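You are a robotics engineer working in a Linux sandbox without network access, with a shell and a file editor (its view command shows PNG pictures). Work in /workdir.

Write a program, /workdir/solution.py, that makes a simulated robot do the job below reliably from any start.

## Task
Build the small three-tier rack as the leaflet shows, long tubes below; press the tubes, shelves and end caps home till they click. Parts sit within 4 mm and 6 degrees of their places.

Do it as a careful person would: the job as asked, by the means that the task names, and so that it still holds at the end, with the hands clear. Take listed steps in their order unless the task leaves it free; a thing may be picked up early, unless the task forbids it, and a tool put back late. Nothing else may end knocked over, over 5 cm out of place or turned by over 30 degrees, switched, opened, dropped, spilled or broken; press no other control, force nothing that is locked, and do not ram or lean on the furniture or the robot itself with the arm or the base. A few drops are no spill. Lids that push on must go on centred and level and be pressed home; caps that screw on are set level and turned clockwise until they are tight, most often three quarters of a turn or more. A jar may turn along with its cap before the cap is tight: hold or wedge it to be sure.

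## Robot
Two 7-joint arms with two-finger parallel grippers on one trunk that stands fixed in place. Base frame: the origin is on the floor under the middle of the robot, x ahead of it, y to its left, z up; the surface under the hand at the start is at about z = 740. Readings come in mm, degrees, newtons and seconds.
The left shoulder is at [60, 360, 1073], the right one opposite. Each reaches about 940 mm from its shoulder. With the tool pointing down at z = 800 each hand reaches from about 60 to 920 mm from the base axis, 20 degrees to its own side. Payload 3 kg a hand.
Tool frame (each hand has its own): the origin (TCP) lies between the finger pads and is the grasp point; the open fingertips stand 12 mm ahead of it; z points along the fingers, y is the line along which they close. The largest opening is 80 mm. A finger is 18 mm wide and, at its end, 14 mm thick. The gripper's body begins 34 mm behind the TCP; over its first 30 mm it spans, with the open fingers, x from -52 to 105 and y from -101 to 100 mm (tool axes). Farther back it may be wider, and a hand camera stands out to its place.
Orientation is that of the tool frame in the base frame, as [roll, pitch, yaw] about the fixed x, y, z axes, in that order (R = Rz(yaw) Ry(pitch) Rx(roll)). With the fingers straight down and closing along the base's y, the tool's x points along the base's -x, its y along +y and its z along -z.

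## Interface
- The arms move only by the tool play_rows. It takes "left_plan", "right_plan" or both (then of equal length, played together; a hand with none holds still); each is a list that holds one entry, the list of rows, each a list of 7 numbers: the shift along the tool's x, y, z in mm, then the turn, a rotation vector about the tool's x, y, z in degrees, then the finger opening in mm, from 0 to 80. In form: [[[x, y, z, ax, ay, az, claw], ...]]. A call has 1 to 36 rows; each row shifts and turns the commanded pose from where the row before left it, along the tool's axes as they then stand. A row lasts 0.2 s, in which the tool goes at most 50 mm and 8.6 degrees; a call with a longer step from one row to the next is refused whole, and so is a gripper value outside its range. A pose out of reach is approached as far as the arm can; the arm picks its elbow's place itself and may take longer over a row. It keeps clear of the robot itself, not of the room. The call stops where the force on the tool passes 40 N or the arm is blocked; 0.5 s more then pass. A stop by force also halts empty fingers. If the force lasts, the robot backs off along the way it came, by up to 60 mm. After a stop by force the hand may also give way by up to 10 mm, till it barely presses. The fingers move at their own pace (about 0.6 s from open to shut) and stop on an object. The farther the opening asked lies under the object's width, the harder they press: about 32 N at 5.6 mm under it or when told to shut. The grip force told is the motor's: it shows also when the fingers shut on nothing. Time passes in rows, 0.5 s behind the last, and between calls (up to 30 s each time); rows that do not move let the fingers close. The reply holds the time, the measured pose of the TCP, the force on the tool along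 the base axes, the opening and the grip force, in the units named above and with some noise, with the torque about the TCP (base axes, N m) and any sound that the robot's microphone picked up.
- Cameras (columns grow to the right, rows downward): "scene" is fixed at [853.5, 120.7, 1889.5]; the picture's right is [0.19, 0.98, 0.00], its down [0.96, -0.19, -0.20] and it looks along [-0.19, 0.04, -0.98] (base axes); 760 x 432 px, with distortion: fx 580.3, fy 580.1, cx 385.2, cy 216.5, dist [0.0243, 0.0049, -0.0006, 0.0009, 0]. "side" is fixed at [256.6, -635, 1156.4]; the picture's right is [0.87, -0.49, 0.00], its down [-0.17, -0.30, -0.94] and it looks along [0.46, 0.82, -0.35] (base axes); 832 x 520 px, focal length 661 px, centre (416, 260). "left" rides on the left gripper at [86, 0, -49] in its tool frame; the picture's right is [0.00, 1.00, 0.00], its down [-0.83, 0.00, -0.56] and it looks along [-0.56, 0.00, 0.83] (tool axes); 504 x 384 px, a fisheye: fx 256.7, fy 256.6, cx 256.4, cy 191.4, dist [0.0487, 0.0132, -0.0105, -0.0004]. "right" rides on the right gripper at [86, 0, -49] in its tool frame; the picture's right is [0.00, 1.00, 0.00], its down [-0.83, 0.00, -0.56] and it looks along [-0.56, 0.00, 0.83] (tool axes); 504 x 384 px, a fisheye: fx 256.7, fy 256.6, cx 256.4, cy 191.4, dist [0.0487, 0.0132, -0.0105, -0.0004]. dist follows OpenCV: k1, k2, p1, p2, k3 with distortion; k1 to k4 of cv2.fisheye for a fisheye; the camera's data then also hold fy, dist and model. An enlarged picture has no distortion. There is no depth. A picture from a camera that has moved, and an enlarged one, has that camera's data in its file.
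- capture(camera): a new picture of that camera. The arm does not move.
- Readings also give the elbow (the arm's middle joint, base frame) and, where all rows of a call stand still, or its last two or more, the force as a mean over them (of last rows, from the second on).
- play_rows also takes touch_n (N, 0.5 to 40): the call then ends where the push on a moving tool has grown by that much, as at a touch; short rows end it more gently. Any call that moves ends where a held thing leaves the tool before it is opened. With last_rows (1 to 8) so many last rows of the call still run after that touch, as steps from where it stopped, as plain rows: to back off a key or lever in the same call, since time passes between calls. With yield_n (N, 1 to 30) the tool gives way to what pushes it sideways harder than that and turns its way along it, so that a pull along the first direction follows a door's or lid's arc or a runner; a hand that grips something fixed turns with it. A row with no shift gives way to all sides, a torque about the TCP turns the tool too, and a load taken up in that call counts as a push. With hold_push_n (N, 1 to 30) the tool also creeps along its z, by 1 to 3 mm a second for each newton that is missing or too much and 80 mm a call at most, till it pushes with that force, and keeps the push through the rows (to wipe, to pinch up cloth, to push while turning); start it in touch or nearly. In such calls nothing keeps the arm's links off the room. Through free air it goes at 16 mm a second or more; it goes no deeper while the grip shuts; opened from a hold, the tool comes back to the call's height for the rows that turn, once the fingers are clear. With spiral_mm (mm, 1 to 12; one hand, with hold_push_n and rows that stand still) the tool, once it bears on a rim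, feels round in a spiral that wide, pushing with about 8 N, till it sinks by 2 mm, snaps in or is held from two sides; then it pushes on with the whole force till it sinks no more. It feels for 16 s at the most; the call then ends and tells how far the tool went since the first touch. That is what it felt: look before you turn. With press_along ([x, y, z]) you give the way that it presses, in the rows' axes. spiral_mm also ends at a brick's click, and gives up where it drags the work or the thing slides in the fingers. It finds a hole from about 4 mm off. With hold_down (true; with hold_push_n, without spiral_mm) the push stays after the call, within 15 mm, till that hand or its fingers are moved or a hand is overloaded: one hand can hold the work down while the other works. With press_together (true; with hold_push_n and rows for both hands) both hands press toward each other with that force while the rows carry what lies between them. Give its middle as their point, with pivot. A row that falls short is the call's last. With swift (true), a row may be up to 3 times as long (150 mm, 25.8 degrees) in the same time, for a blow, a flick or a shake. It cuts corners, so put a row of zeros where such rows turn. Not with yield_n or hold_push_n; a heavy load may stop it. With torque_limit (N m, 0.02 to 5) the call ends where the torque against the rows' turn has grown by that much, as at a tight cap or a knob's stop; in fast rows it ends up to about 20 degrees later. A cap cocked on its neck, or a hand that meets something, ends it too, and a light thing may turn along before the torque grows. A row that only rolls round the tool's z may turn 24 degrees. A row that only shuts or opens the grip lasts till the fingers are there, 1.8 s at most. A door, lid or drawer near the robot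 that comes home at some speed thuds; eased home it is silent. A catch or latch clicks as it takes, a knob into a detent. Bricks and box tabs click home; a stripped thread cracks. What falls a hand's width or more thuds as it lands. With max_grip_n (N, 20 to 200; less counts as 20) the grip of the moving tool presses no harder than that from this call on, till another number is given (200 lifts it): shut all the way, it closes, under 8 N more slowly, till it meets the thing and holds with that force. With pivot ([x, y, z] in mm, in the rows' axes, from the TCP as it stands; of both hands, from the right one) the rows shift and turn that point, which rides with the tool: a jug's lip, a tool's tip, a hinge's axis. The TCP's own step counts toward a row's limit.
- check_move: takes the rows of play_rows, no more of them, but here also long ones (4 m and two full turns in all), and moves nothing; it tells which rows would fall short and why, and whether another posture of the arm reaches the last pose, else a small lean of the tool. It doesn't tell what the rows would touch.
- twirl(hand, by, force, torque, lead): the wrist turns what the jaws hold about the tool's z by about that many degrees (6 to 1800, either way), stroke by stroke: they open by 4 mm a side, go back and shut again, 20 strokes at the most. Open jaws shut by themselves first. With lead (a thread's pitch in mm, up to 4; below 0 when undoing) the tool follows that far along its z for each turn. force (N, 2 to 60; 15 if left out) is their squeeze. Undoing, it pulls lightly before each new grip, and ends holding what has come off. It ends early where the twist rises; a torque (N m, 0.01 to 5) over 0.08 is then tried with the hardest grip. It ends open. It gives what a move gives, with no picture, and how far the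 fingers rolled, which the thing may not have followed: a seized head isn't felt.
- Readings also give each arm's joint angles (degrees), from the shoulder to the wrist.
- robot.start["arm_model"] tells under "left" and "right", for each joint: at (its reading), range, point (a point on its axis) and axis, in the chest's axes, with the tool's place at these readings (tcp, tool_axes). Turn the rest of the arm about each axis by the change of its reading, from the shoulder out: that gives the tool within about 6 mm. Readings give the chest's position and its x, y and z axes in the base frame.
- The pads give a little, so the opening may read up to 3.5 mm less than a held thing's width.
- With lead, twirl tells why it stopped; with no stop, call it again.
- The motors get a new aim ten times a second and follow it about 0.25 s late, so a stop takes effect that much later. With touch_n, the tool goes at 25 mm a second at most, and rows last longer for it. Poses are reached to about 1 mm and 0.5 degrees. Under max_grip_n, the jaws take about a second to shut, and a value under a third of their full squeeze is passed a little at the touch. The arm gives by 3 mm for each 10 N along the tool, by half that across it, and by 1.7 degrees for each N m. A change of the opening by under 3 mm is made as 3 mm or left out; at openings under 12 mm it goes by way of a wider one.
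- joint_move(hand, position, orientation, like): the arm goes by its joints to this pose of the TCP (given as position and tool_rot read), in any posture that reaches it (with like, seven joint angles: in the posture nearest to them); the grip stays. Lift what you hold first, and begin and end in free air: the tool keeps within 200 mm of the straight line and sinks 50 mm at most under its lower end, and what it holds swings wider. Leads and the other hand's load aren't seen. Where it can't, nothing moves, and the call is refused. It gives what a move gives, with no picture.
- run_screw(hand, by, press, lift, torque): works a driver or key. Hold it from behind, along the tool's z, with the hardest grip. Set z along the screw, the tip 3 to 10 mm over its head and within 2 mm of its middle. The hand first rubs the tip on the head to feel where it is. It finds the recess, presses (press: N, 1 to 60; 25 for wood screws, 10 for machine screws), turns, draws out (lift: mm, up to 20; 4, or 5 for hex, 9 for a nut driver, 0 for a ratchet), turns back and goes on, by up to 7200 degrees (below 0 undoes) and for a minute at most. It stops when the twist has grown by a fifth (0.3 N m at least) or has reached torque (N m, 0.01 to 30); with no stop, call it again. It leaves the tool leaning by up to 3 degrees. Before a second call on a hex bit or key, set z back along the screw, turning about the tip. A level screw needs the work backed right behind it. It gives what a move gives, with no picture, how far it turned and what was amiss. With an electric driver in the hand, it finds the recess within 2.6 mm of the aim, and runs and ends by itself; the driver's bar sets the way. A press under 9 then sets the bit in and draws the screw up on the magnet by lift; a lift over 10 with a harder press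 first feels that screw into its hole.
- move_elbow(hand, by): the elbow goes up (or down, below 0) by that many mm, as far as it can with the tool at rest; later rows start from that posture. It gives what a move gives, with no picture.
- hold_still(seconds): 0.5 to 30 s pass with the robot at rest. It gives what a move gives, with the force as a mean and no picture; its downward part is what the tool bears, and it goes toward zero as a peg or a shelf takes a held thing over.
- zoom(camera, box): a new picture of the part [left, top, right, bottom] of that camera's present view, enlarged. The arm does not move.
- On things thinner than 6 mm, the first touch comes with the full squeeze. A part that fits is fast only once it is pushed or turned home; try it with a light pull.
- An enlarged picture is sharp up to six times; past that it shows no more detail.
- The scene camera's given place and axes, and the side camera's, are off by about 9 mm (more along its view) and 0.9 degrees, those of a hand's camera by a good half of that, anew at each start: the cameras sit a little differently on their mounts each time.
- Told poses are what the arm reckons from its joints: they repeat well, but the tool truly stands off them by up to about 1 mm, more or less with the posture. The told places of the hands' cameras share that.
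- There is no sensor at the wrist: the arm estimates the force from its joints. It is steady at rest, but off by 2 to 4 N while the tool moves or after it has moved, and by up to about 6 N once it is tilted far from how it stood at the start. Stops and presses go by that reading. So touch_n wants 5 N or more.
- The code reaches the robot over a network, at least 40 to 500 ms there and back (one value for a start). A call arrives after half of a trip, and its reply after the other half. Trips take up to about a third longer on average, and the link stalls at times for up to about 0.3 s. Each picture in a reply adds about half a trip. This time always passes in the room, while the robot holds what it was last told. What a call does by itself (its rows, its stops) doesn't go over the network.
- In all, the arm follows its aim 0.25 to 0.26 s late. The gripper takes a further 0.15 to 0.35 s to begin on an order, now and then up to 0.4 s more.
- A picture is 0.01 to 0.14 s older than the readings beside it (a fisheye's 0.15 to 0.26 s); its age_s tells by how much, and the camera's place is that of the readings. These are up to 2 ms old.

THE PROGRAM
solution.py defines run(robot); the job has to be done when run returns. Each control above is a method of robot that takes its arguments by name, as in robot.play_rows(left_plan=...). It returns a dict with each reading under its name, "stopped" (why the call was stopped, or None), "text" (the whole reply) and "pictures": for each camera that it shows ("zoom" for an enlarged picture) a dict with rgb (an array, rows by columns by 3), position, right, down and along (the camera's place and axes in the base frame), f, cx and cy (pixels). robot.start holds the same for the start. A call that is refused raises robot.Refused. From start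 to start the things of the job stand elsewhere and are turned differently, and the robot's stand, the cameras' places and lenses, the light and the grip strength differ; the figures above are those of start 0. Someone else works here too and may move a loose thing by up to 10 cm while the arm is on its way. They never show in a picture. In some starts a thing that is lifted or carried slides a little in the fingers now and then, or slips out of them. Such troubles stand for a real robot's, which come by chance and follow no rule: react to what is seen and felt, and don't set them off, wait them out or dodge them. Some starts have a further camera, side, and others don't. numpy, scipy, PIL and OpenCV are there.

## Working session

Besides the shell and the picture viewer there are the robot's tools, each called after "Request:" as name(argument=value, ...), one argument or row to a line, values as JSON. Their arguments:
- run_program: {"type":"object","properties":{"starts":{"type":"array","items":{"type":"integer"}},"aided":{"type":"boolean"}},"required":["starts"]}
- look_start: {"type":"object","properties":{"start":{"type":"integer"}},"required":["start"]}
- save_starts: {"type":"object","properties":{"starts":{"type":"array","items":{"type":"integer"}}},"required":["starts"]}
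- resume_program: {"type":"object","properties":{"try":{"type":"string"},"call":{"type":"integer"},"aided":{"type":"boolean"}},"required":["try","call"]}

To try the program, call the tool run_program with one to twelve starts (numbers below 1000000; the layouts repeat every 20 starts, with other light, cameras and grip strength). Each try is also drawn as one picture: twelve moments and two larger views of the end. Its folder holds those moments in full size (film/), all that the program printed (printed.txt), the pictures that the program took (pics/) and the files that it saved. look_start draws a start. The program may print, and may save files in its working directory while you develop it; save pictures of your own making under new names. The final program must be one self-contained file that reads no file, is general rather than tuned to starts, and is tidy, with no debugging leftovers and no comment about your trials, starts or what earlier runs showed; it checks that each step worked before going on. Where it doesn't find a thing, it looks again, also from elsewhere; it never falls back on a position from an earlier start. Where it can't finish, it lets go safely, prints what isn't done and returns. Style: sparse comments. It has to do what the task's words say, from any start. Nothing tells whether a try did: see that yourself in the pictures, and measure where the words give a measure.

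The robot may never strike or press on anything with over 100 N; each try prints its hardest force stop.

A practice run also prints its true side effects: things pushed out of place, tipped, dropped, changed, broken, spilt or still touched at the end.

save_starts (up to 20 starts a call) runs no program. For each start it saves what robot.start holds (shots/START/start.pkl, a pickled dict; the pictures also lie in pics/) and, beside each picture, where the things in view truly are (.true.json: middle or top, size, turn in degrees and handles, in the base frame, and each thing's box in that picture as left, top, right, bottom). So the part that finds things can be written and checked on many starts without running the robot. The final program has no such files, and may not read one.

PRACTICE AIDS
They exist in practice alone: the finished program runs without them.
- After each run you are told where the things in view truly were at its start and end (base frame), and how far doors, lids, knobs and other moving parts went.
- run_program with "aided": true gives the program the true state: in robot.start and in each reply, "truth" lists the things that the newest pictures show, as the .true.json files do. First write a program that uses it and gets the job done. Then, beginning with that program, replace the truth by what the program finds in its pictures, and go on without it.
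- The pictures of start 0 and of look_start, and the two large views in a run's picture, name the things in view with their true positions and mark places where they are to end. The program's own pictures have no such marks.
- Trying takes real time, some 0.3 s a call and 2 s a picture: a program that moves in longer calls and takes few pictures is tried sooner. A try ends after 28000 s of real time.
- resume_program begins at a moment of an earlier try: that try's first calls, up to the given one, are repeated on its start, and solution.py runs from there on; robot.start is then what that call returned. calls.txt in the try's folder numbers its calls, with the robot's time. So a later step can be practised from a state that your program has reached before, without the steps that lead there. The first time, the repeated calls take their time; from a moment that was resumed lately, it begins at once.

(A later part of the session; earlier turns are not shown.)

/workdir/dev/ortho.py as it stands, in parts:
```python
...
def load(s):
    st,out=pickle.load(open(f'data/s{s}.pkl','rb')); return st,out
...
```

Request:
run_program(
  starts=[50,51,52,53,54,55,56,57,58,59],
  aided=true,
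)

```text
start 50: the program ran to its end; ended at 243 s after 110 calls; force stops 0; side effects: none; picture: runs/026_start50/film.png
truly, at the start (base frame, mm): black rack shelf middle [703.0, 199.0, 759.0], turned 102.0 degrees; stiff side panel middle [523.0, -32.0, 766.0], turned -108.0 degrees; stiff side panel middle [591.0, -99.0, 766.0], turned -94.0 degrees; stiff side panel middle [530.0, 37.0, 766.0], turned 77.0 degrees; stiff side panel middle [530.0, -157.0, 766.0], turned 94.0 degrees; long rack tube middle [783.0, -48.0, 807.0], turned -103.0 degrees; long rack tube middle [773.0, -95.0, 807.0], turned -103.0 degrees; long rack tube middle [762.0, -142.0, 807.0], turned -103.0 degrees; long rack tube middle [751.0, -188.0, 807.0], turned -103.0 degrees; blue rack shelf middle [770.0, 510.0, 759.0], turned -94.0 degrees; short rack tube middle [736.0, -37.0, 790.0], turned -103.0 degrees; short rack tube middle [726.0, -84.0, 790.0], turned -103.0 degrees; short rack tube middle [715.0, -131.0, 790.0], turned -103.0 degrees; short rack tube middle [704.0, -178.0, 790.0], turned -103.0 degrees; red rack shelf middle [545.0, 500.0, 759.0], turned -97.0 degrees; end cap middle [580.0, 218.0, 750.0], turned -136.0 degrees
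truly, at the end (base frame, mm): black rack shelf middle [703.0, 199.0, 759.0], turned 102.0 degrees; stiff side panel middle [523.0, -32.0, 766.0], turned -108.0 degrees; stiff side panel middle [591.0, -99.0, 766.0], turned -94.0 degrees; stiff side panel middle [530.0, 37.0, 766.0], turned 77.0 degrees; stiff side panel middle [530.0, -157.0, 766.0], turned 94.0 degrees; long rack tube middle [783.0, -48.0, 807.0], turned -103.0 degrees; long rack tube middle [773.0, -95.0, 807.0], turned -103.0 degrees; long rack tube middle [762.0, -142.0, 807.0], turned -103.0 degrees; long rack tube middle [751.0, -188.0, 807.0], turned -103.0 degrees; blue rack shelf middle [770.0, 510.0, 759.0], turned -94.0 degrees; short rack tube middle [736.0, -37.0, 790.0], turned -103.0 degrees; short rack tube middle [726.0, -84.0, 790.0], turned -103.0 degrees; short rack tube middle [715.0, -131.0, 790.0], turned -103.0 degrees; short rack tube middle [704.0, -178.0, 790.0], turned -103.0 degrees; red rack shelf middle [545.0, 500.0, 759.0], turned -97.0 degrees; end cap middle [580.0, 218.0, 750.0], turned -136.0 degrees
Not found yet: side panel
Not found yet: side panel
Stopped: checkpoint. Not fitted: long tube, long tube, long tube, long tube, side panel, side panel, blue shelf, short tube, short tube, short tube, short tube, side panel, side panel, red shelf, end cap, end cap, end cap, end cap

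start 51: the program ran to its end; ended at 112 s after 57 calls; force stops 0; side effects: none; picture: runs/026_start51/film.png
truly, at the start (base frame, mm): black rack shelf middle [610.0, 182.0, 759.0], turned -90.0 degrees; stiff side panel middle [728.0, 117.0, 766.0], turned 23.0 degrees; stiff side panel middle [746.0, -52.0, 766.0], turned -13.0 degrees; stiff side panel middle [434.0, -167.0, 766.0], turned 55.0 degrees; stiff side panel middle [434.0, -52.0, 766.0], turned 79.0 degrees; long rack tube middle [590.0, -61.0, 807.0], turned -92.0 degrees; long rack tube middle [588.0, -109.0, 807.0], turned -92.0 degrees; long rack tube middle [586.0, -157.0, 807.0], turned -92.0 degrees; long rack tube middle [584.0, -205.0, 807.0], turned -92.0 degrees; blue rack shelf middle [696.0, 442.0, 759.0], turned -82.0 degrees; short rack tube middle [542.0, -59.0, 790.0], turned -92.0 degrees; short rack tube middle [540.0, -107.0, 790.0], turned -92.0 degrees; short rack tube middle [538.0, -155.0, 790.0], turned -92.0 degrees; short rack tube middle [536.0, -203.0, 790.0], turned -92.0 degrees; red rack shelf middle [535.0, 475.0, 759.0], turned 94.0 degrees; end cap middle [439.0, 259.0, 750.0], turned -54.0 degrees
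truly, at the end (base frame, mm): black rack shelf middle [610.0, 182.0, 759.0], turned -90.0 degrees; stiff side panel middle [728.0, 117.0, 766.0], turned 23.0 degrees; stiff side panel middle [746.0, -52.0, 766.0], turned -13.0 degrees; stiff side panel middle [434.0, -167.0, 766.0], turned 55.0 degrees; stiff side panel middle [434.0, -52.0, 766.0], turned 79.0 degrees; long rack tube middle [590.0, -61.0, 807.0], turned -92.0 degrees; long rack tube middle [588.0, -109.0, 807.0], turned -92.0 degrees; long rack tube middle [586.0, -157.0, 807.0], turned -92.0 degrees; long rack tube middle [584.0, -205.0, 807.0], turned -92.0 degrees; blue rack shelf middle [696.0, 442.0, 759.0], turned -82.0 degrees; short rack tube middle [542.0, -59.0, 790.0], turned -92.0 degrees; short rack tube middle [540.0, -107.0, 790.0], turned -92.0 degrees; short rack tube middle [538.0, -155.0, 790.0], turned -92.0 degrees; short rack tube middle [536.0, -203.0, 790.0], turned -92.0 degrees; red rack shelf middle [535.0, 475.0, 759.0], turned 94.0 degrees; end cap middle [439.0, 259.0, 750.0], turned -54.0 degrees
Stopped: checkpoint. Not fitted: long tube, long tube, long tube, long tube, side panel, side panel, blue shelf, short tube, short tube, short tube, short tube, side panel, side panel, red shelf, end cap, end cap, end cap, end cap

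start 52: the program ran to its end; ended at 125 s after 57 calls; force stops 0; side effects: none; picture: runs/026_start52/film.png
truly, at the start (base frame, mm): black rack shelf middle [627.0, 321.0, 759.0], turned 92.0 degrees; stiff side panel middle [674.0, -145.0, 766.0], turned 94.0 degrees; stiff side panel middle [442.0, -122.0, 766.0], turned -80.0 degrees; stiff side panel middle [582.0, -49.0, 766.0], turned 21.0 degrees; stiff side panel middle [594.0, 121.0, 766.0], turned -175.0 degrees; long rack tube middle [754.0, 116.0, 807.0], turned -93.0 degrees; long rack tube middle [751.0, 68.0, 807.0], turned -93.0 degrees; long rack tube middle [749.0, 21.0, 807.0], turned -93.0 degrees; long rack tube middle [747.0, -27.0, 807.0], turned -93.0 degrees; blue rack shelf middle [684.0, 610.0, 759.0], turned -107.0 degrees; short rack tube middle [706.0, 119.0, 790.0], turned -93.0 degrees; short rack tube middle [704.0, 71.0, 790.0], turned -93.0 degrees; short rack tube middle [701.0, 23.0, 790.0], turned -93.0 degrees; short rack tube middle [699.0, -25.0, 790.0], turned -93.0 degrees; red rack shelf middle [475.0, 579.0, 759.0], turned -103.0 degrees; end cap middle [432.0, 414.0, 750.0], turned -169.0 degrees
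truly, at the end (base frame, mm): black rack shelf middle [627.0, 321.0, 759.0], turned 92.0 degrees; stiff side panel middle [674.0, -145.0, 766.0], turned 94.0 degrees; stiff side panel middle [442.0, -122.0, 766.0], turned -80.0 degrees; stiff side panel middle [582.0, -49.0, 766.0], turned 21.0 degrees; stiff side panel middle [594.0, 121.0, 766.0], turned -175.0 degrees; long rack tube middle [754.0, 116.0, 807.0], turned -93.0 degrees; long rack tube middle [751.0, 68.0, 807.0], turned -93.0 degrees; long rack tube middle [749.0, 21.0, 807.0], turned -93.0 degrees; long rack tube middle [747.0, -27.0, 807.0], turned -93.0 degrees; blue rack shelf middle [684.0, 610.0, 759.0], turned -107.0 degrees; short rack tube middle [706.0, 119.0, 790.0], turned -93.0 degrees; short rack tube middle [704.0, 71.0, 790.0], turned -93.0 degrees; short rack tube middle [701.0, 23.0, 790.0], turned -93.0 degrees; short rack tube middle [699.0, -25.0, 790.0], turned -93.0 degrees; red rack shelf middle [475.0, 579.0, 759.0], turned -103.0 degrees; end cap middle [432.0, 414.0, 750.0], turned -169.0 degrees
Stopped: checkpoint. Not fitted: long tube, long tube, long tube, long tube, side panel, side panel, blue shelf, short tube, short tube, short tube, short tube, side panel, side panel, red shelf, end cap, end cap, end cap, end cap

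start 53: the program ran to its end; ended at 107 s after 54 calls; force stops 0; side effects: none; picture: runs/026_start53/film.png
truly, at the start (base frame, mm): black rack shelf middle [666.0, 203.0, 759.0], turned -100.0 degrees; stiff side panel middle [519.0, 10.0, 766.0], turned 179.0 degrees; stiff side panel middle [420.0, -131.0, 766.0], turned 153.0 degrees; stiff side panel middle [533.0, -92.0, 766.0], turned 85.0 degrees; stiff side panel middle [432.0, -279.0, 766.0], turned 65.0 degrees; long rack tube middle [707.0, -82.0, 807.0], turned -88.0 degrees; long rack tube middle [709.0, -130.0, 807.0], turned -88.0 degrees; long rack tube middle [711.0, -178.0, 807.0], turned -88.0 degrees; long rack tube middle [712.0, -226.0, 807.0], turned -88.0 degrees; blue rack shelf middle [735.0, 476.0, 759.0], turned 161.0 degrees; short rack tube middle [659.0, -84.0, 790.0], turned -88.0 degrees; short rack tube middle [661.0, -132.0, 790.0], turned -88.0 degrees; short rack tube middle [663.0, -180.0, 790.0], turned -88.0 degrees; short rack tube middle [664.0, -228.0, 790.0], turned -88.0 degrees; red rack shelf middle [456.0, 476.0, 759.0], turned -102.0 degrees; end cap middle [532.0, 171.0, 750.0], turned -34.0 degrees
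truly, at the end (base frame, mm): black rack shelf middle [666.0, 203.0, 759.0], turned -100.0 degrees; stiff side panel middle [519.0, 10.0, 766.0], turned 179.0 degrees; stiff side panel middle [420.0, -131.0, 766.0], turned 153.0 degrees; stiff side panel middle [533.0, -92.0, 766.0], turned 85.0 degrees; stiff side panel middle [432.0, -279.0, 766.0], turned 65.0 degrees; long rack tube middle [707.0, -82.0, 807.0], turned -88.0 degrees; long rack tube middle [709.0, -130.0, 807.0], turned -88.0 degrees; long rack tube middle [711.0, -178.0, 807.0], turned -88.0 degrees; long rack tube middle [712.0, -226.0, 807.0], turned -88.0 degrees; blue rack shelf middle [735.0, 476.0, 759.0], turned 161.0 degrees; short rack tube middle [659.0, -84.0, 790.0], turned -88.0 degrees; short rack tube middle [661.0, -132.0, 790.0], turned -88.0 degrees; short rack tube middle [663.0, -180.0, 790.0], turned -88.0 degrees; short rack tube middle [664.0, -228.0, 790.0], turned -88.0 degrees; red rack shelf middle [456.0, 476.0, 759.0], turned -102.0 degrees; end cap middle [532.0, 171.0, 750.0], turned -34.0 degrees
Stopped: checkpoint. Not fitted: long tube, long tube, long tube, long tube, side panel, side panel, blue shelf, short tube, short tube, short tube, short tube, side panel, side panel, red shelf, end cap, end cap, end cap, end cap

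start 54: the program ran to its end; ended at 106 s after 55 calls; force stops 0; side effects: none; picture: runs/026_start54/film.png
truly, at the start (base frame, mm): black rack shelf middle [690.0, 272.0, 759.0], turned 87.0 degrees; stiff side panel middle [428.0, 31.0, 766.0], turned -31.0 degrees; stiff side panel middle [583.0, -6.0, 766.0], turned -153.0 degrees; stiff side panel middle [479.0, -139.0, 766.0], turned 86.0 degrees; stiff side panel middle [499.0, -219.0, 766.0], turned -118.0 degrees; long rack tube middle [750.0, 45.0, 807.0], turned -93.0 degrees; long rack tube middle [748.0, -3.0, 807.0], turned -93.0 degrees; long rack tube middle [746.0, -51.0, 807.0], turned -93.0 degrees; long rack tube middle [744.0, -99.0, 807.0], turned -93.0 degrees; blue rack shelf middle [652.0, 539.0, 759.0], turned -72.0 degrees; short rack tube middle [702.0, 47.0, 790.0], turned -93.0 degrees; short rack tube middle [700.0, -1.0, 790.0], turned -93.0 degrees; short rack tube middle [698.0, -49.0, 790.0], turned -93.0 degrees; short rack tube middle [696.0, -97.0, 790.0], turned -93.0 degrees; red rack shelf middle [453.0, 509.0, 759.0], turned -96.0 degrees; end cap middle [362.0, 300.0, 750.0], turned 141.0 degrees
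truly, at the end (base frame, mm): black rack shelf middle [690.0, 272.0, 759.0], turned 87.0 degrees; stiff side panel middle [428.0, 31.0, 766.0], turned -31.0 degrees; stiff side panel middle [583.0, -6.0, 766.0], turned -153.0 degrees; stiff side panel middle [479.0, -139.0, 766.0], turned 86.0 degrees; stiff side panel middle [499.0, -219.0, 766.0], turned -118.0 degrees; long rack tube middle [750.0, 45.0, 807.0], turned -93.0 degrees; long rack tube middle [748.0, -3.0, 807.0], turned -93.0 degrees; long rack tube middle [746.0, -51.0, 807.0], turned -93.0 degrees; long rack tube middle [744.0, -99.0, 807.0], turned -93.0 degrees; blue rack shelf middle [652.0, 539.0, 759.0], turned -72.0 degrees; short rack tube middle [702.0, 47.0, 790.0], turned -93.0 degrees; short rack tube middle [700.0, -1.0, 790.0], turned -93.0 degrees; short rack tube middle [698.0, -49.0, 790.0], turned -93.0 degrees; short rack tube middle [696.0, -97.0, 790.0], turned -93.0 degrees; red rack shelf middle [453.0, 509.0, 759.0], turned -96.0 degrees; end cap middle [362.0, 300.0, 750.0], turned 141.0 degrees
Stopped: checkpoint. Not fitted: long tube, long tube, long tube, long tube, side panel, side panel, blue shelf, short tube, short tube, short tube, short tube, side panel, side panel, red shelf, end cap, end cap, end cap, end cap

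start 55: the program ran to its end; ended at 114 s after 56 calls; force stops 0; side effects: none; picture: runs/026_start55/film.png
truly, at the start (base frame, mm): black rack shelf middle [526.0, 177.0, 759.0], turned 100.0 degrees; stiff side panel middle [329.0, -155.0, 766.0], turned -180.0 degrees; stiff side panel middle [407.0, -20.0, 766.0], turned 126.0 degrees; stiff side panel middle [448.0, -144.0, 766.0], turned 114.0 degrees; stiff side panel middle [511.0, -23.0, 766.0], turned -6.0 degrees; long rack tube middle [709.0, -143.0, 807.0], turned -111.0 degrees; long rack tube middle [692.0, -188.0, 807.0], turned -111.0 degrees; long rack tube middle [675.0, -233.0, 807.0], turned -111.0 degrees; long rack tube middle [658.0, -278.0, 807.0], turned -111.0 degrees; blue rack shelf middle [724.0, 464.0, 759.0], turned 89.0 degrees; short rack tube middle [665.0, -126.0, 790.0], turned -111.0 degrees; short rack tube middle [647.0, -171.0, 790.0], turned -111.0 degrees; short rack tube middle [630.0, -216.0, 790.0], turned -111.0 degrees; short rack tube middle [613.0, -260.0, 790.0], turned -111.0 degrees; red rack shelf middle [428.0, 462.0, 759.0], turned -92.0 degrees; end cap middle [394.0, 270.0, 750.0], turned -19.0 degrees
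truly, at the end (base frame, mm): black rack shelf middle [526.0, 177.0, 759.0], turned 100.0 degrees; stiff side panel middle [329.0, -155.0, 766.0], turned -180.0 degrees; stiff side panel middle [407.0, -20.0, 766.0], turned 126.0 degrees; stiff side panel middle [448.0, -144.0, 766.0], turned 114.0 degrees; stiff side panel middle [511.0, -23.0, 766.0], turned -6.0 degrees; long rack tube middle [709.0, -143.0, 807.0], turned -111.0 degrees; long rack tube middle [692.0, -188.0, 807.0], turned -111.0 degrees; long rack tube middle [675.0, -233.0, 807.0], turned -111.0 degrees; long rack tube middle [658.0, -278.0, 807.0], turned -111.0 degrees; blue rack shelf middle [724.0, 464.0, 759.0], turned 89.0 degrees; short rack tube middle [665.0, -126.0, 790.0], turned -111.0 degrees; short rack tube middle [647.0, -171.0, 790.0], turned -111.0 degrees; short rack tube middle [630.0, -216.0, 790.0], turned -111.0 degrees; short rack tube middle [613.0, -260.0, 790.0], turned -111.0 degrees; red rack shelf middle [428.0, 462.0, 759.0], turned -92.0 degrees; end cap middle [394.0, 270.0, 750.0], turned -19.0 degrees
Stopped: checkpoint. Not fitted: long tube, long tube, long tube, long tube, side panel, side panel, blue shelf, short tube, short tube, short tube, short tube, side panel, side panel, red shelf, end cap, end cap, end cap, end cap

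start 56: the program ran to its end; ended at 114 s after 57 calls; force stops 0; side effects: none; picture: runs/026_start56/film.png
truly, at the start (base frame, mm): black rack shelf middle [666.0, 102.0, 759.0], turned -90.0 degrees; stiff side panel middle [513.0, -69.0, 766.0], turned 122.0 degrees; stiff side panel middle [814.0, -278.0, 766.0], turned 177.0 degrees; stiff side panel middle [510.0, -328.0, 766.0], turned -73.0 degrees; stiff side panel middle [530.0, 70.0, 766.0], turned -120.0 degrees; long rack tube middle [668.0, -133.0, 807.0], turned -89.0 degrees; long rack tube middle [668.0, -181.0, 807.0], turned -89.0 degrees; long rack tube middle [669.0, -229.0, 807.0], turned -89.0 degrees; long rack tube middle [669.0, -277.0, 807.0], turned -89.0 degrees; blue rack shelf middle [634.0, 424.0, 759.0], turned -85.0 degrees; short rack tube middle [620.0, -134.0, 790.0], turned -89.0 degrees; short rack tube middle [620.0, -182.0, 790.0], turned -89.0 degrees; short rack tube middle [621.0, -230.0, 790.0], turned -89.0 degrees; short rack tube middle [621.0, -278.0, 790.0], turned -89.0 degrees; red rack shelf middle [462.0, 429.0, 759.0], turned -98.0 degrees; end cap middle [477.0, 221.0, 750.0], turned 141.0 degrees
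truly, at the end (base frame, mm): black rack shelf middle [666.0, 102.0, 759.0], turned -90.0 degrees; stiff side panel middle [513.0, -69.0, 766.0], turned 122.0 degrees; stiff side panel middle [814.0, -278.0, 766.0], turned 177.0 degrees; stiff side panel middle [510.0, -328.0, 766.0], turned -73.0 degrees; stiff side panel middle [530.0, 70.0, 766.0], turned -120.0 degrees; long rack tube middle [668.0, -133.0, 807.0], turned -89.0 degrees; long rack tube middle [668.0, -181.0, 807.0], turned -89.0 degrees; long rack tube middle [669.0, -229.0, 807.0], turned -89.0 degrees; long rack tube middle [669.0, -277.0, 807.0], turned -89.0 degrees; blue rack shelf middle [634.0, 424.0, 759.0], turned -85.0 degrees; short rack tube middle [620.0, -134.0, 790.0], turned -89.0 degrees; short rack tube middle [620.0, -182.0, 790.0], turned -89.0 degrees; short rack tube middle [621.0, -230.0, 790.0], turned -89.0 degrees; short rack tube middle [621.0, -278.0, 790.0], turned -89.0 degrees; red rack shelf middle [462.0, 429.0, 759.0], turned -98.0 degrees; end cap middle [477.0, 221.0, 750.0], turned 141.0 degrees
Stopped: checkpoint. Not fitted: long tube, long tube, long tube, long tube, side panel, side panel, blue shelf, short tube, short tube, short tube, short tube, side panel, side panel, red shelf, end cap, end cap, end cap, end cap

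start 57: the program ran to its end; ended at 104 s after 54 calls; force stops 0; side effects: none; picture: runs/026_start57/film.png
truly, at the start (base frame, mm): black rack shelf middle [723.0, 158.0, 759.0], turned 177.0 degrees; stiff side panel middle [653.0, 30.0, 766.0], turned -111.0 degrees; stiff side panel middle [605.0, -303.0, 766.0], turned -95.0 degrees; stiff side panel middle [535.0, -132.0, 766.0], turned -178.0 degrees; stiff side panel middle [477.0, -228.0, 766.0], turned 172.0 degrees; long rack tube middle [714.0, -84.0, 807.0], turned -79.0 degrees; long rack tube middle [724.0, -131.0, 807.0], turned -79.0 degrees; long rack tube middle [733.0, -178.0, 807.0], turned -79.0 degrees; long rack tube middle [743.0, -225.0, 807.0], turned -79.0 degrees; blue rack shelf middle [758.0, 501.0, 759.0], turned 14.0 degrees; short rack tube middle [667.0, -93.0, 790.0], turned -79.0 degrees; short rack tube middle [677.0, -140.0, 790.0], turned -79.0 degrees; short rack tube middle [686.0, -187.0, 790.0], turned -79.0 degrees; short rack tube middle [695.0, -234.0, 790.0], turned -79.0 degrees; red rack shelf middle [517.0, 443.0, 759.0], turned -75.0 degrees; end cap middle [652.0, 341.0, 750.0], turned -13.0 degrees
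truly, at the end (base frame, mm): black rack shelf middle [723.0, 158.0, 759.0], turned 177.0 degrees; stiff side panel middle [653.0, 30.0, 766.0], turned -111.0 degrees; stiff side panel middle [605.0, -303.0, 766.0], turned -95.0 degrees; stiff side panel middle [535.0, -132.0, 766.0], turned -178.0 degrees; stiff side panel middle [477.0, -228.0, 766.0], turned 172.0 degrees; long rack tube middle [714.0, -84.0, 807.0], turned -79.0 degrees; long rack tube middle [724.0, -131.0, 807.0], turned -79.0 degrees; long rack tube middle [733.0, -178.0, 807.0], turned -79.0 degrees; long rack tube middle [743.0, -225.0, 807.0], turned -79.0 degrees; blue rack shelf middle [758.0, 501.0, 759.0], turned 14.0 degrees; short rack tube middle [667.0, -93.0, 790.0], turned -79.0 degrees; short rack tube middle [677.0, -140.0, 790.0], turned -79.0 degrees; short rack tube middle [686.0, -187.0, 790.0], turned -79.0 degrees; short rack tube middle [695.0, -234.0, 790.0], turned -79.0 degrees; red rack shelf middle [517.0, 443.0, 759.0], turned -75.0 degrees; end cap middle [652.0, 341.0, 750.0], turned -13.0 degrees
Stopped: checkpoint. Not fitted: long tube, long tube, long tube, long tube, side panel, side panel, blue shelf, short tube, short tube, short tube, short tube, side panel, side panel, red shelf, end cap, end cap, end cap, end cap

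start 58: the program ran to its end; ended at 116 s after 55 calls; force stops 0; side effects: none; picture: runs/026_start58/film.png
truly, at the start (base frame, mm): black rack shelf middle [689.0, 132.0, 759.0], turned -91.0 degrees; stiff side panel middle [593.0, -170.0, 766.0], turned 6.0 degrees; stiff side panel middle [566.0, -76.0, 766.0], turned 95.0 degrees; stiff side panel middle [460.0, -129.0, 766.0], turned -5.0 degrees; stiff side panel middle [532.0, -268.0, 766.0], turned -13.0 degrees; long rack tube middle [782.0, -88.0, 807.0], turned -70.0 degrees; long rack tube middle [798.0, -134.0, 807.0], turned -70.0 degrees; long rack tube middle [814.0, -179.0, 807.0], turned -70.0 degrees; long rack tube middle [831.0, -224.0, 807.0], turned -70.0 degrees; blue rack shelf middle [791.0, 414.0, 759.0], turned -111.0 degrees; short rack tube middle [737.0, -105.0, 790.0], turned -70.0 degrees; short rack tube middle [753.0, -150.0, 790.0], turned -70.0 degrees; short rack tube middle [769.0, -195.0, 790.0], turned -70.0 degrees; short rack tube middle [786.0, -240.0, 790.0], turned -70.0 degrees; red rack shelf middle [591.0, 430.0, 759.0], turned -87.0 degrees; end cap middle [492.0, 280.0, 750.0], turned 13.0 degrees
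truly, at the end (base frame, mm): black rack shelf middle [689.0, 132.0, 759.0], turned -91.0 degrees; stiff side panel middle [593.0, -170.0, 766.0], turned 6.0 degrees; stiff side panel middle [566.0, -76.0, 766.0], turned 95.0 degrees; stiff side panel middle [460.0, -129.0, 766.0], turned -5.0 degrees; stiff side panel middle [532.0, -268.0, 766.0], turned -13.0 degrees; long rack tube middle [782.0, -88.0, 807.0], turned -70.0 degrees; long rack tube middle [798.0, -134.0, 807.0], turned -70.0 degrees; long rack tube middle [814.0, -179.0, 807.0], turned -70.0 degrees; long rack tube middle [831.0, -224.0, 807.0], turned -70.0 degrees; blue rack shelf middle [791.0, 414.0, 759.0], turned -111.0 degrees; short rack tube middle [737.0, -105.0, 790.0], turned -70.0 degrees; short rack tube middle [753.0, -150.0, 790.0], turned -70.0 degrees; short rack tube middle [769.0, -195.0, 790.0], turned -70.0 degrees; short rack tube middle [786.0, -240.0, 790.0], turned -70.0 degrees; red rack shelf middle [591.0, 430.0, 759.0], turned -87.0 degrees; end cap middle [492.0, 280.0, 750.0], turned 13.0 degrees
Stopped: checkpoint. Not fitted: long tube, long tube, long tube, long tube, side panel, side panel, blue shelf, short tube, short tube, short tube, short tube, side panel, side panel, red shelf, end cap, end cap, end cap, end cap

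start 59: the program ran to its end; ended at 113 s after 57 calls; force stops 0; side effects: none; picture: runs/026_start59/film.png
truly, at the start (base frame, mm): black rack shelf middle [716.0, 186.0, 759.0], turned -6.0 degrees; stiff side panel middle [584.0, -64.0, 766.0], turned 61.0 degrees; stiff side panel middle [709.0, 53.0, 766.0], turned 77.0 degrees; stiff side panel middle [544.0, -148.0, 766.0], turned -111.0 degrees; stiff side panel middle [628.0, -274.0, 766.0], turned 83.0 degrees; long rack tube middle [830.0, -92.0, 807.0], turned -101.0 degrees; long rack tube middle [821.0, -139.0, 807.0], turned -101.0 degrees; long rack tube middle [812.0, -186.0, 807.0], turned -101.0 degrees; long rack tube middle [803.0, -233.0, 807.0], turned -101.0 degrees; blue rack shelf middle [786.0, 463.0, 759.0], turned 103.0 degrees; short rack tube middle [783.0, -83.0, 790.0], turned -101.0 degrees; short rack tube middle [774.0, -130.0, 790.0], turned -101.0 degrees; short rack tube middle [765.0, -177.0, 790.0], turned -101.0 degrees; short rack tube middle [756.0, -224.0, 790.0], turned -101.0 degrees; red rack shelf middle [613.0, 437.0, 759.0], turned -85.0 degrees; end cap middle [525.0, 230.0, 750.0], turned 10.0 degrees
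truly, at the end (base frame, mm): black rack shelf middle [716.0, 186.0, 759.0], turned -6.0 degrees; stiff side panel middle [584.0, -64.0, 766.0], turned 61.0 degrees; stiff side panel middle [709.0, 53.0, 766.0], turned 77.0 degrees; stiff side panel middle [544.0, -148.0, 766.0], turned -111.0 degrees; stiff side panel middle [628.0, -274.0, 766.0], turned 83.0 degrees; long rack tube middle [830.0, -92.0, 807.0], turned -101.0 degrees; long rack tube middle [821.0, -139.0, 807.0], turned -101.0 degrees; long rack tube middle [812.0, -186.0, 807.0], turned -101.0 degrees; long rack tube middle [803.0, -233.0, 807.0], turned -101.0 degrees; blue rack shelf middle [786.0, 463.0, 759.0], turned 103.0 degrees; short rack tube middle [783.0, -83.0, 790.0], turned -101.0 degrees; short rack tube middle [774.0, -130.0, 790.0], turned -101.0 degrees; short rack tube middle [765.0, -177.0, 790.0], turned -101.0 degrees; short rack tube middle [756.0, -224.0, 790.0], turned -101.0 degrees; red rack shelf middle [613.0, 437.0, 759.0], turned -85.0 degrees; end cap middle [525.0, 230.0, 750.0], turned 10.0 degrees
Stopped: checkpoint. Not fitted: long tube, long tube, long tube, long tube, side panel, side panel, blue shelf, short tube, short tube, short tube, short tube, side panel, side panel, red shelf, end cap, end cap, end cap, end cap
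```

```bash
cd /workdir; ls runs/025_start44; grep -E "panel|WORLD" runs/025_start44/log.txt | cut -c1-200 | head -30; grep -h straight runs/025_start4[0-2]/log.txt | cut -c1-200 | head -20
```

```text
calls.txt
film
film.png
log.txt
o001_map.png
o002_map.png
o003_map.png
o004_cal.jpg
o004_cal.pkl
o005_cal.jpg
o005_cal.pkl
o006_cal.jpg
o006_cal.pkl
o007_cal.jpg
o007_cal.pkl
o008_cal.jpg
o008_cal.pkl
o009_cal.jpg
o009_cal.pkl
o010_cal.jpg
o010_cal.pkl
o011_cal.jpg
o011_cal.pkl
o012_map.png
pics
printed.txt
solution.py
survey000.pkl
survey001.pkl
survey002.pkl
survey011.pkl
world.pkl
[33|52] panel [ 765.91 -131.32] 77.8 0.58 0.4
[33|53] panel [430.49 271.72] 177.09 0.56 0.52
[33|53] panel [502.68  96.59] 129.65 0.47 0.42
[33|54] panel [ 833.66 -189.72] 24.05 0.4 0.19
[33|54] panel [ 796.   -191.68] 160.92 0.4 0.23
[33|57] WORLD o001 [('red s', 531, 615), ('blue ', 759, 584), ('tube ', 701, 23), ('black', 636, 323), ('long ', 717, -51), ('long ', 728, 44), ('long ', 722, -4), ('long ', 733, 92), ('short', 669, -
[78|113] panel [431.18 271.51] 177.69 0.54 0.53
[78|114] panel [ 764.04 -130.84] 78.21 0.53 0.54
[78|114] panel [503.77  96.48] 130.64 0.41 0.64
[78|114] panel [ 798.19 -191.38] 163.21 0.42 0.19
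[78|115] panel [ 821.78 -191.89] 11.2 0.41 0.28
[78|115] panel [ 840.84 -187.98] 29.27 0.41 0.2
[78|119] WORLD o002 [('red s', 531, 615), ('blue ', 759, 584), ('tube ', 702, 22), ('black', 637, 322), ('long ', 717, -52), ('long ', 728, 43), ('long ', 723, -5), ('long ', 734, 91), ('short', 675, 
[125|154] panel [431.18 271.51] 177.69 0.57 0.53
[125|154] panel [ 764.04 -130.84] 78.21 0.53 0.54
[125|154] panel [503.77  96.48] 130.64 0.42 0.64
[125|154] panel [ 797.57 -194.57] 161.84 0.37 0.11
[125|155] WORLD o003 [('red s', 533, 614), ('blue ', 759, 584), ('tube ', 702, 22), ('black', 637, 322), ('long ', 717, -52), ('long ', 728, 43), ('long ', 723, -5), ('long ', 734, 91), ('short', 675,
[193|199] panel [ 761.99 -127.28] 77.97 0.87 0.71
[193|199] panel [526.13 -37.59] 108.15 0.83 0.67
[193|199] panel [506.83  91.06] 129.94 0.8 0.75
[193|199] panel [433.03 267.17] 177.17 0.71 0.6
[193|199] panel [ 759.85 -126.73] 77.9 0.86 0.73
[193|199] panel [ 777.   -128.43] 73.01 0.55 0.28
[193|199] panel [470.13  -1.01] 6.08 0.45 0.45
[193|199] panel [440.34 282.89] 176.01 0.42 0.51
[193|200] panel [ 796.49 -135.08] 70.77 0.49 0.3
[193|200] panel [ 836.37 -183.7 ] 28.87 0.48 0.37
[193|200] panel [ 732.31 -113.79] 74.49 0.45 0.27
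[193|200] panel [ 794.19 -187.57] 161.43 0.48 0.31
[62|73]    straight left [ 49.7  40.9 -39.7  91.   29.3  58.7  64.6] -3.3 [ 0.09 -0.27 -0.3   0.   -0.3   0.1 ]
[78|84]    straight right [ 40.   46.4 -16.6  68.2   3.   62.7  66.2] -5.9 [ 0.44  0.33  0.23 -0.03 -0.1  -0.2 ]
[90|94]    straight right [ -5.5  48.4  28.9  68.8 -13.6  63.3 -61.3] 5.3 [-0.   -0.62 -0.61  0.07 -0.   -0.2 ]
[76|64]    straight left [ 33.5  57.3 -28.8  56.2  25.3  72.3  71.4] -3.0 [ 0.13 -0.18  0.3  -0.   -0.    0.2 ]
[107|87]    straight right [  2.7  52.1  18.7  55.3 -15.2  74.8 -68.3] 0.9 [ 0.08 -0.3  -0.4  -0.   -0.2   0.1 ]
[74|69]    straight left [ 50.5  32.2 -34.3 101.9  21.9  52.9  67.3] -2.4 [-0.13  0.19 -0.4   0.1   0.1   0.  ]
[91|81]    straight right [ 37.7  25.6 -16.2  95.4   7.9  60.2  77.2] -0.1 [ 0.24 -0.2  -0.   -0.   -0.2  -0.2 ]
[105|91]    straight right [  1.6  26.7  21.5  94.8 -10.5  60.9 -76. ] 1.7 [-0.43  0.11  0.3  -0.1   0.1   0.1 ]
```

```bash
cd /workdir; cat > dev/chk.py <<'E'
import pickle,glob,sys,numpy as np
np.set_printoptions(precision=1,suppress=True,linewidth=200)
key={'black':'black','blue ':'blue','red s':'red','long ':'long','short':'short','side ':'panel','end c':'cap'}
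for d in sorted(sum([glob.glob(a) for a in sys.argv[1:]],[])):
    top,parts,T=pickle.load(open(d+'/world.pkl','rb'))
    out={}
    for n,P in parts:
        k=key.get(n[:5])
        if not k: continue
        c=[t for t in T.values() if k in t['name']]
        if not c: out.setdefault(k,[]).append(-1); continue
        t=min(c,key=lambda t:np.hypot(*(np.array(t['centre'][:2])-P[:2,3])))
        out.setdefault(k,[]).append(round(float(np.hypot(*(np.array(t['centre'][:2])-P[:2,3]))),1))
    print(d[5:],{k:max(v) if len(v) in(1,4) and k!='cap' else v for k,v in out.items()})
E
python3 dev/chk.py 'runs/025*' 'runs/026*'; for d in runs/025* runs/026*; do grep "mount" $d/log.txt | sed -n '4p;8p' | cut -d' ' -f3- | tr '\n' '|' ; echo; done
```

```text
025_start40 {'red': 0.6, 'blue': 0.2, 'black': 0.8, 'long': 3.1, 'short': 3.0, 'panel': 2.6, 'cap': [83.4, 129.6, 1.3, 225.4]}
025_start41 {'red': 1.5, 'blue': 0.7, 'black': 1.8, 'long': 2.1, 'short': 2.1, 'panel': 2.3, 'cap': [1.5, 84.5, 203.8, 250.7]}
025_start42 {'red': 2.2, 'blue': 2.9, 'black': 2.5, 'long': 2.0, 'short': 1.7, 'panel': 2.2, 'cap': [68.9, 116.5, 256.8, 2.0]}
025_start43 {'red': 0.9, 'blue': 1.3, 'black': 1.4, 'long': 2.6, 'short': 2.5, 'panel': 2.3, 'cap': [1.1, 277.3, 311.4, 369.2]}
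025_start44 {'red': 0.5, 'blue': 1.4, 'black': 1.0, 'long': 1.8, 'short': 1.5, 'panel': 3.2, 'cap': [1.9, 389.7, 216.6, 86.8]}
025_start45 {'red': 1.0, 'blue': 1.3, 'black': 0.6, 'long': 3.9, 'short': 3.6, 'panel': 3.2, 'cap': [0.6, 89.0, 245.1, 466.6]}
025_start46 {'red': 1.4, 'blue': 1.9, 'black': 1.0, 'long': 1.1, 'short': 1.4, 'panel': 1.8, 'cap': [1.3, 72.6, 109.6, 54.7]}
025_start47 {'red': 0.5, 'blue': 1.1, 'black': 0.4, 'long': 2.2, 'short': 2.1, 'panel': 2.2, 'cap': [396.9, 100.6, 179.0, 0.9]}
025_start48 {'red': 1.9, 'blue': 1.5, 'black': 2.3, 'long': 0.7, 'short': 1.0, 'panel': 1.7, 'cap': [418.5, 204.9, 1.9, 210.2]}
025_start49 {'red': 1.2, 'blue': 2.1, 'black': 1.1, 'long': 0.8, 'short': 0.8, 'panel': 0.7, 'cap': [1.6, 263.0, 163.6, 318.2]}
026_start50 {'red': 2.3, 'blue': 5.1, 'black': 0.8, 'long': 1.4, 'short': 1.2, 'panel': 3.1, 'cap': [3.6, 55.0, 256.4, 268.3]}
026_start51 {'red': 1.0, 'blue': 1.2, 'black': 1.0, 'long': 1.8, 'short': 1.6, 'panel': 1.8, 'cap': [80.4, 0.9, 139.1, 241.5]}
026_start52 {'red': 1.3, 'blue': 1.4, 'black': 1.9, 'long': 1.7, 'short': 1.8, 'panel': 1.3, 'cap': [1.1, 175.4, 78.7, 200.3]}
026_start53 {'red': 3.4, 'blue': 3.9, 'black': 4.2, 'long': 1.8, 'short': 1.7, 'panel': 2.0, 'cap': [57.4, 1.4, 150.9, 64.1]}
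026_start54 {'red': 0.7, 'blue': 0.9, 'black': 2.0, 'long': 2.0, 'short': 1.6, 'panel': 2.6, 'cap': [190.2, 143.1, 186.8, 0.3]}
026_start55 {'red': 0.4, 'blue': 0.3, 'black': 0.6, 'long': 1.6, 'short': 2.0, 'panel': 1.9, 'cap': [270.5, 400.5, 138.9, 0.6]}
026_start56 {'red': 0.4, 'blue': 0.6, 'black': 0.7, 'long': 1.6, 'short': 1.1, 'panel': 1.0, 'cap': [130.0, 109.7, 1.4, 222.0]}
026_start57 {'red': 3.2, 'blue': 2.8, 'black': 2.3, 'long': 1.3, 'short': 1.2, 'panel': 1.8, 'cap': [2.8, 107.2, 258.8, 338.0]}
026_start58 {'red': 1.8, 'blue': 0.5, 'black': 1.8, 'long': 2.6, 'short': 2.6, 'panel': 2.5, 'cap': [370.1, 167.9, 1.5, 71.1]}
026_start59 {'red': 0.8, 'blue': 1.4, 'black': 0.9, 'long': 2.3, 'short': 2.2, 'panel': 2.1, 'cap': [294.5, 0.4, 71.0, 193.9]}
left [ 2.94 -2.35 -1.92  0.27 -0.03  0.68] [720.59 151.59 739.5 ] -1.82 0.88|right [-2.01  0.55  5.46 -0.71  0.24 -0.07] [814.63 -61.58 740.08] 94.57 0.84|
left [-1.96  0.5   1.85  0.62  0.12 -0.3 ] [805.27 125.99 739.75] 90.82 0.82|right [-1.73 -3.74  2.01  0.31  0.1   0.24] [ 821.02 -129.73  740.84] 84.9 0.84|
left [ 3.89 -0.49 -3.49  0.3  -0.51 -0.12] [680.   140.96 739.21] 106.05 0.81|right [-2.85 -3.13 -4.21  0.1   0.08  0.77] [ 687.48 -113.89  740.55] 102.95 0.82|
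left [ 1.25  2.84  3.05 -0.38 -0.7  -0.07] [724.68 192.17 739.87] 86.71 0.84|right [-4.68 -0.23  2.9  -0.17  0.21  0.35] [ 806.15 -127.    740.99] 87.41 0.82|
left [-0.37 -0.74 -7.53  0.41 -0.08  0.62] [637.64 317.86 739.57] 40.19 0.9|right [ 6.96  0.55 -9.34 -0.49 -0.09 -0.18] [704.47  19.91 740.81] 82.81 0.79|
left [ 3.35  4.34 -4.73 -0.   -0.37  0.18] [633.66 154.97 740.12] 95.65 0.85|right [ 0.25  4.42  5.11 -0.55 -0.12  0.04] [ 748.87 -192.32  740.34] 89.26 0.84|
left [-5.03  5.5   2.78 -0.14 -0.26 -0.33] [739.79 322.18 740.37] 99.7 0.85|right [-2.07 -0.62  3.14 -0.28  0.28  0.14] [765.84 -47.96 741.41] 90.18 0.81|
left [ 1.16 -4.18 -6.04  0.22 -0.45 -0.58] [607.52 149.96 740.18] 90.32 0.87|right [ 0.53  1.1   1.51  0.21 -0.22  0.27] [ 625.53 -172.04  741.54] 77.87 0.89|
left [ 4.91  2.44  1.55 -0.28  0.14 -0.65] [759.63 137.54 739.56] 83.55 0.86|right [ 0.79  4.53 -0.3  -0.31  0.49 -0.38] [ 821.21 -166.4   741.3 ] 98.05 0.86|
left [ 5.07  2.51 -4.87  0.24  0.21 -0.2 ] [717.68 188.14 739.66] 58.77 0.83|right [ 1.74 -2.49 -2.5  -0.44 -0.28  0.17] [782.74 -91.61 741.  ] 67.16 0.8|
left [ 2.56 -0.81  1.59  0.03  0.13  0.42] [703.42 199.13 744.3 ] 100.86 0.78|right [-0.31  2.69 -6.08 -0.45  0.09 -0.59] [ 743.7  -111.9   741.07] 77.06 0.82|
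left [-4.34 -5.07  5.85  0.38  0.33  0.06] [609.95 183.14 740.  ] 89.65 0.86|right [-3.04 -2.63 -0.79  0.61 -0.14  0.25] [ 562.94 -132.5   741.63] 87.3 0.82|
left [ 1.44  4.84  6.    0.39 -0.43  0.1 ] [626.82 320.36 740.16] 92.01 0.85|right [-3.44 -2.57 -2.68  0.18 -0.33 -0.15] [726.02  46.26 741.34] 87.33 0.87|
left [-3.4   3.16  3.59  0.05  0.28 -0.93] [665.23 201.6  738.3 ] 80.57 0.85|right [ 4.84  0.77  4.16 -0.29  0.45  0.09] [ 685.37 -154.21  740.84] 91.92 0.83|
left [-3.86  1.66 10.7   0.09  0.14 -0.18] [689.56 271.44 740.12] 86.26 0.86|right [-3.45  2.73 -5.52 -0.83  0.66  0.77] [724.21 -26.76 742.83] 87.22 0.83|
left [-2.37 -0.9  -4.75  0.07  0.54  0.36] [526.59 176.73 740.03] 99.86 0.73|right [-4.58  5.61  2.62  0.07  0.18  0.09] [ 660.17 -201.24  740.85] 69.03 0.87|
left [-4.63 -1.02  0.61  0.24 -0.24  0.1 ] [665.64 102.52 739.86] 89.63 0.9|right [ 0.29 -3.08 -3.56 -0.21  0.91 -0.41] [ 645.26 -205.47  740.98] 90.69 0.79|
left [ 4.53 -5.05 -1.69  0.23  0.27 -0.09] [721.72 157.02 740.48] 177.03 0.89|right [ 1.76 -0.37  8.38 -0.3   0.57 -0.2 ] [ 704.67 -158.08  740.78] 101.35 0.85|
left [-6.11 -2.28  9.37  0.15 -0.42 -0.14] [688.31 132.32 739.66] 88.97 0.81|right [ 4.76 -0.15 -7.76  0.12  0.15  0.09] [ 783.42 -164.98  741.16] 109.85 0.79|
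left [ 0.36  2.86  1.45  0.19  0.44 -0.06] [715.42 187.33 739.83] 174.11 0.88|right [-2.97  1.77 -2.99  0.01  0.25  0.63] [ 792.98 -157.49  740.94] 78.78 0.88|
```

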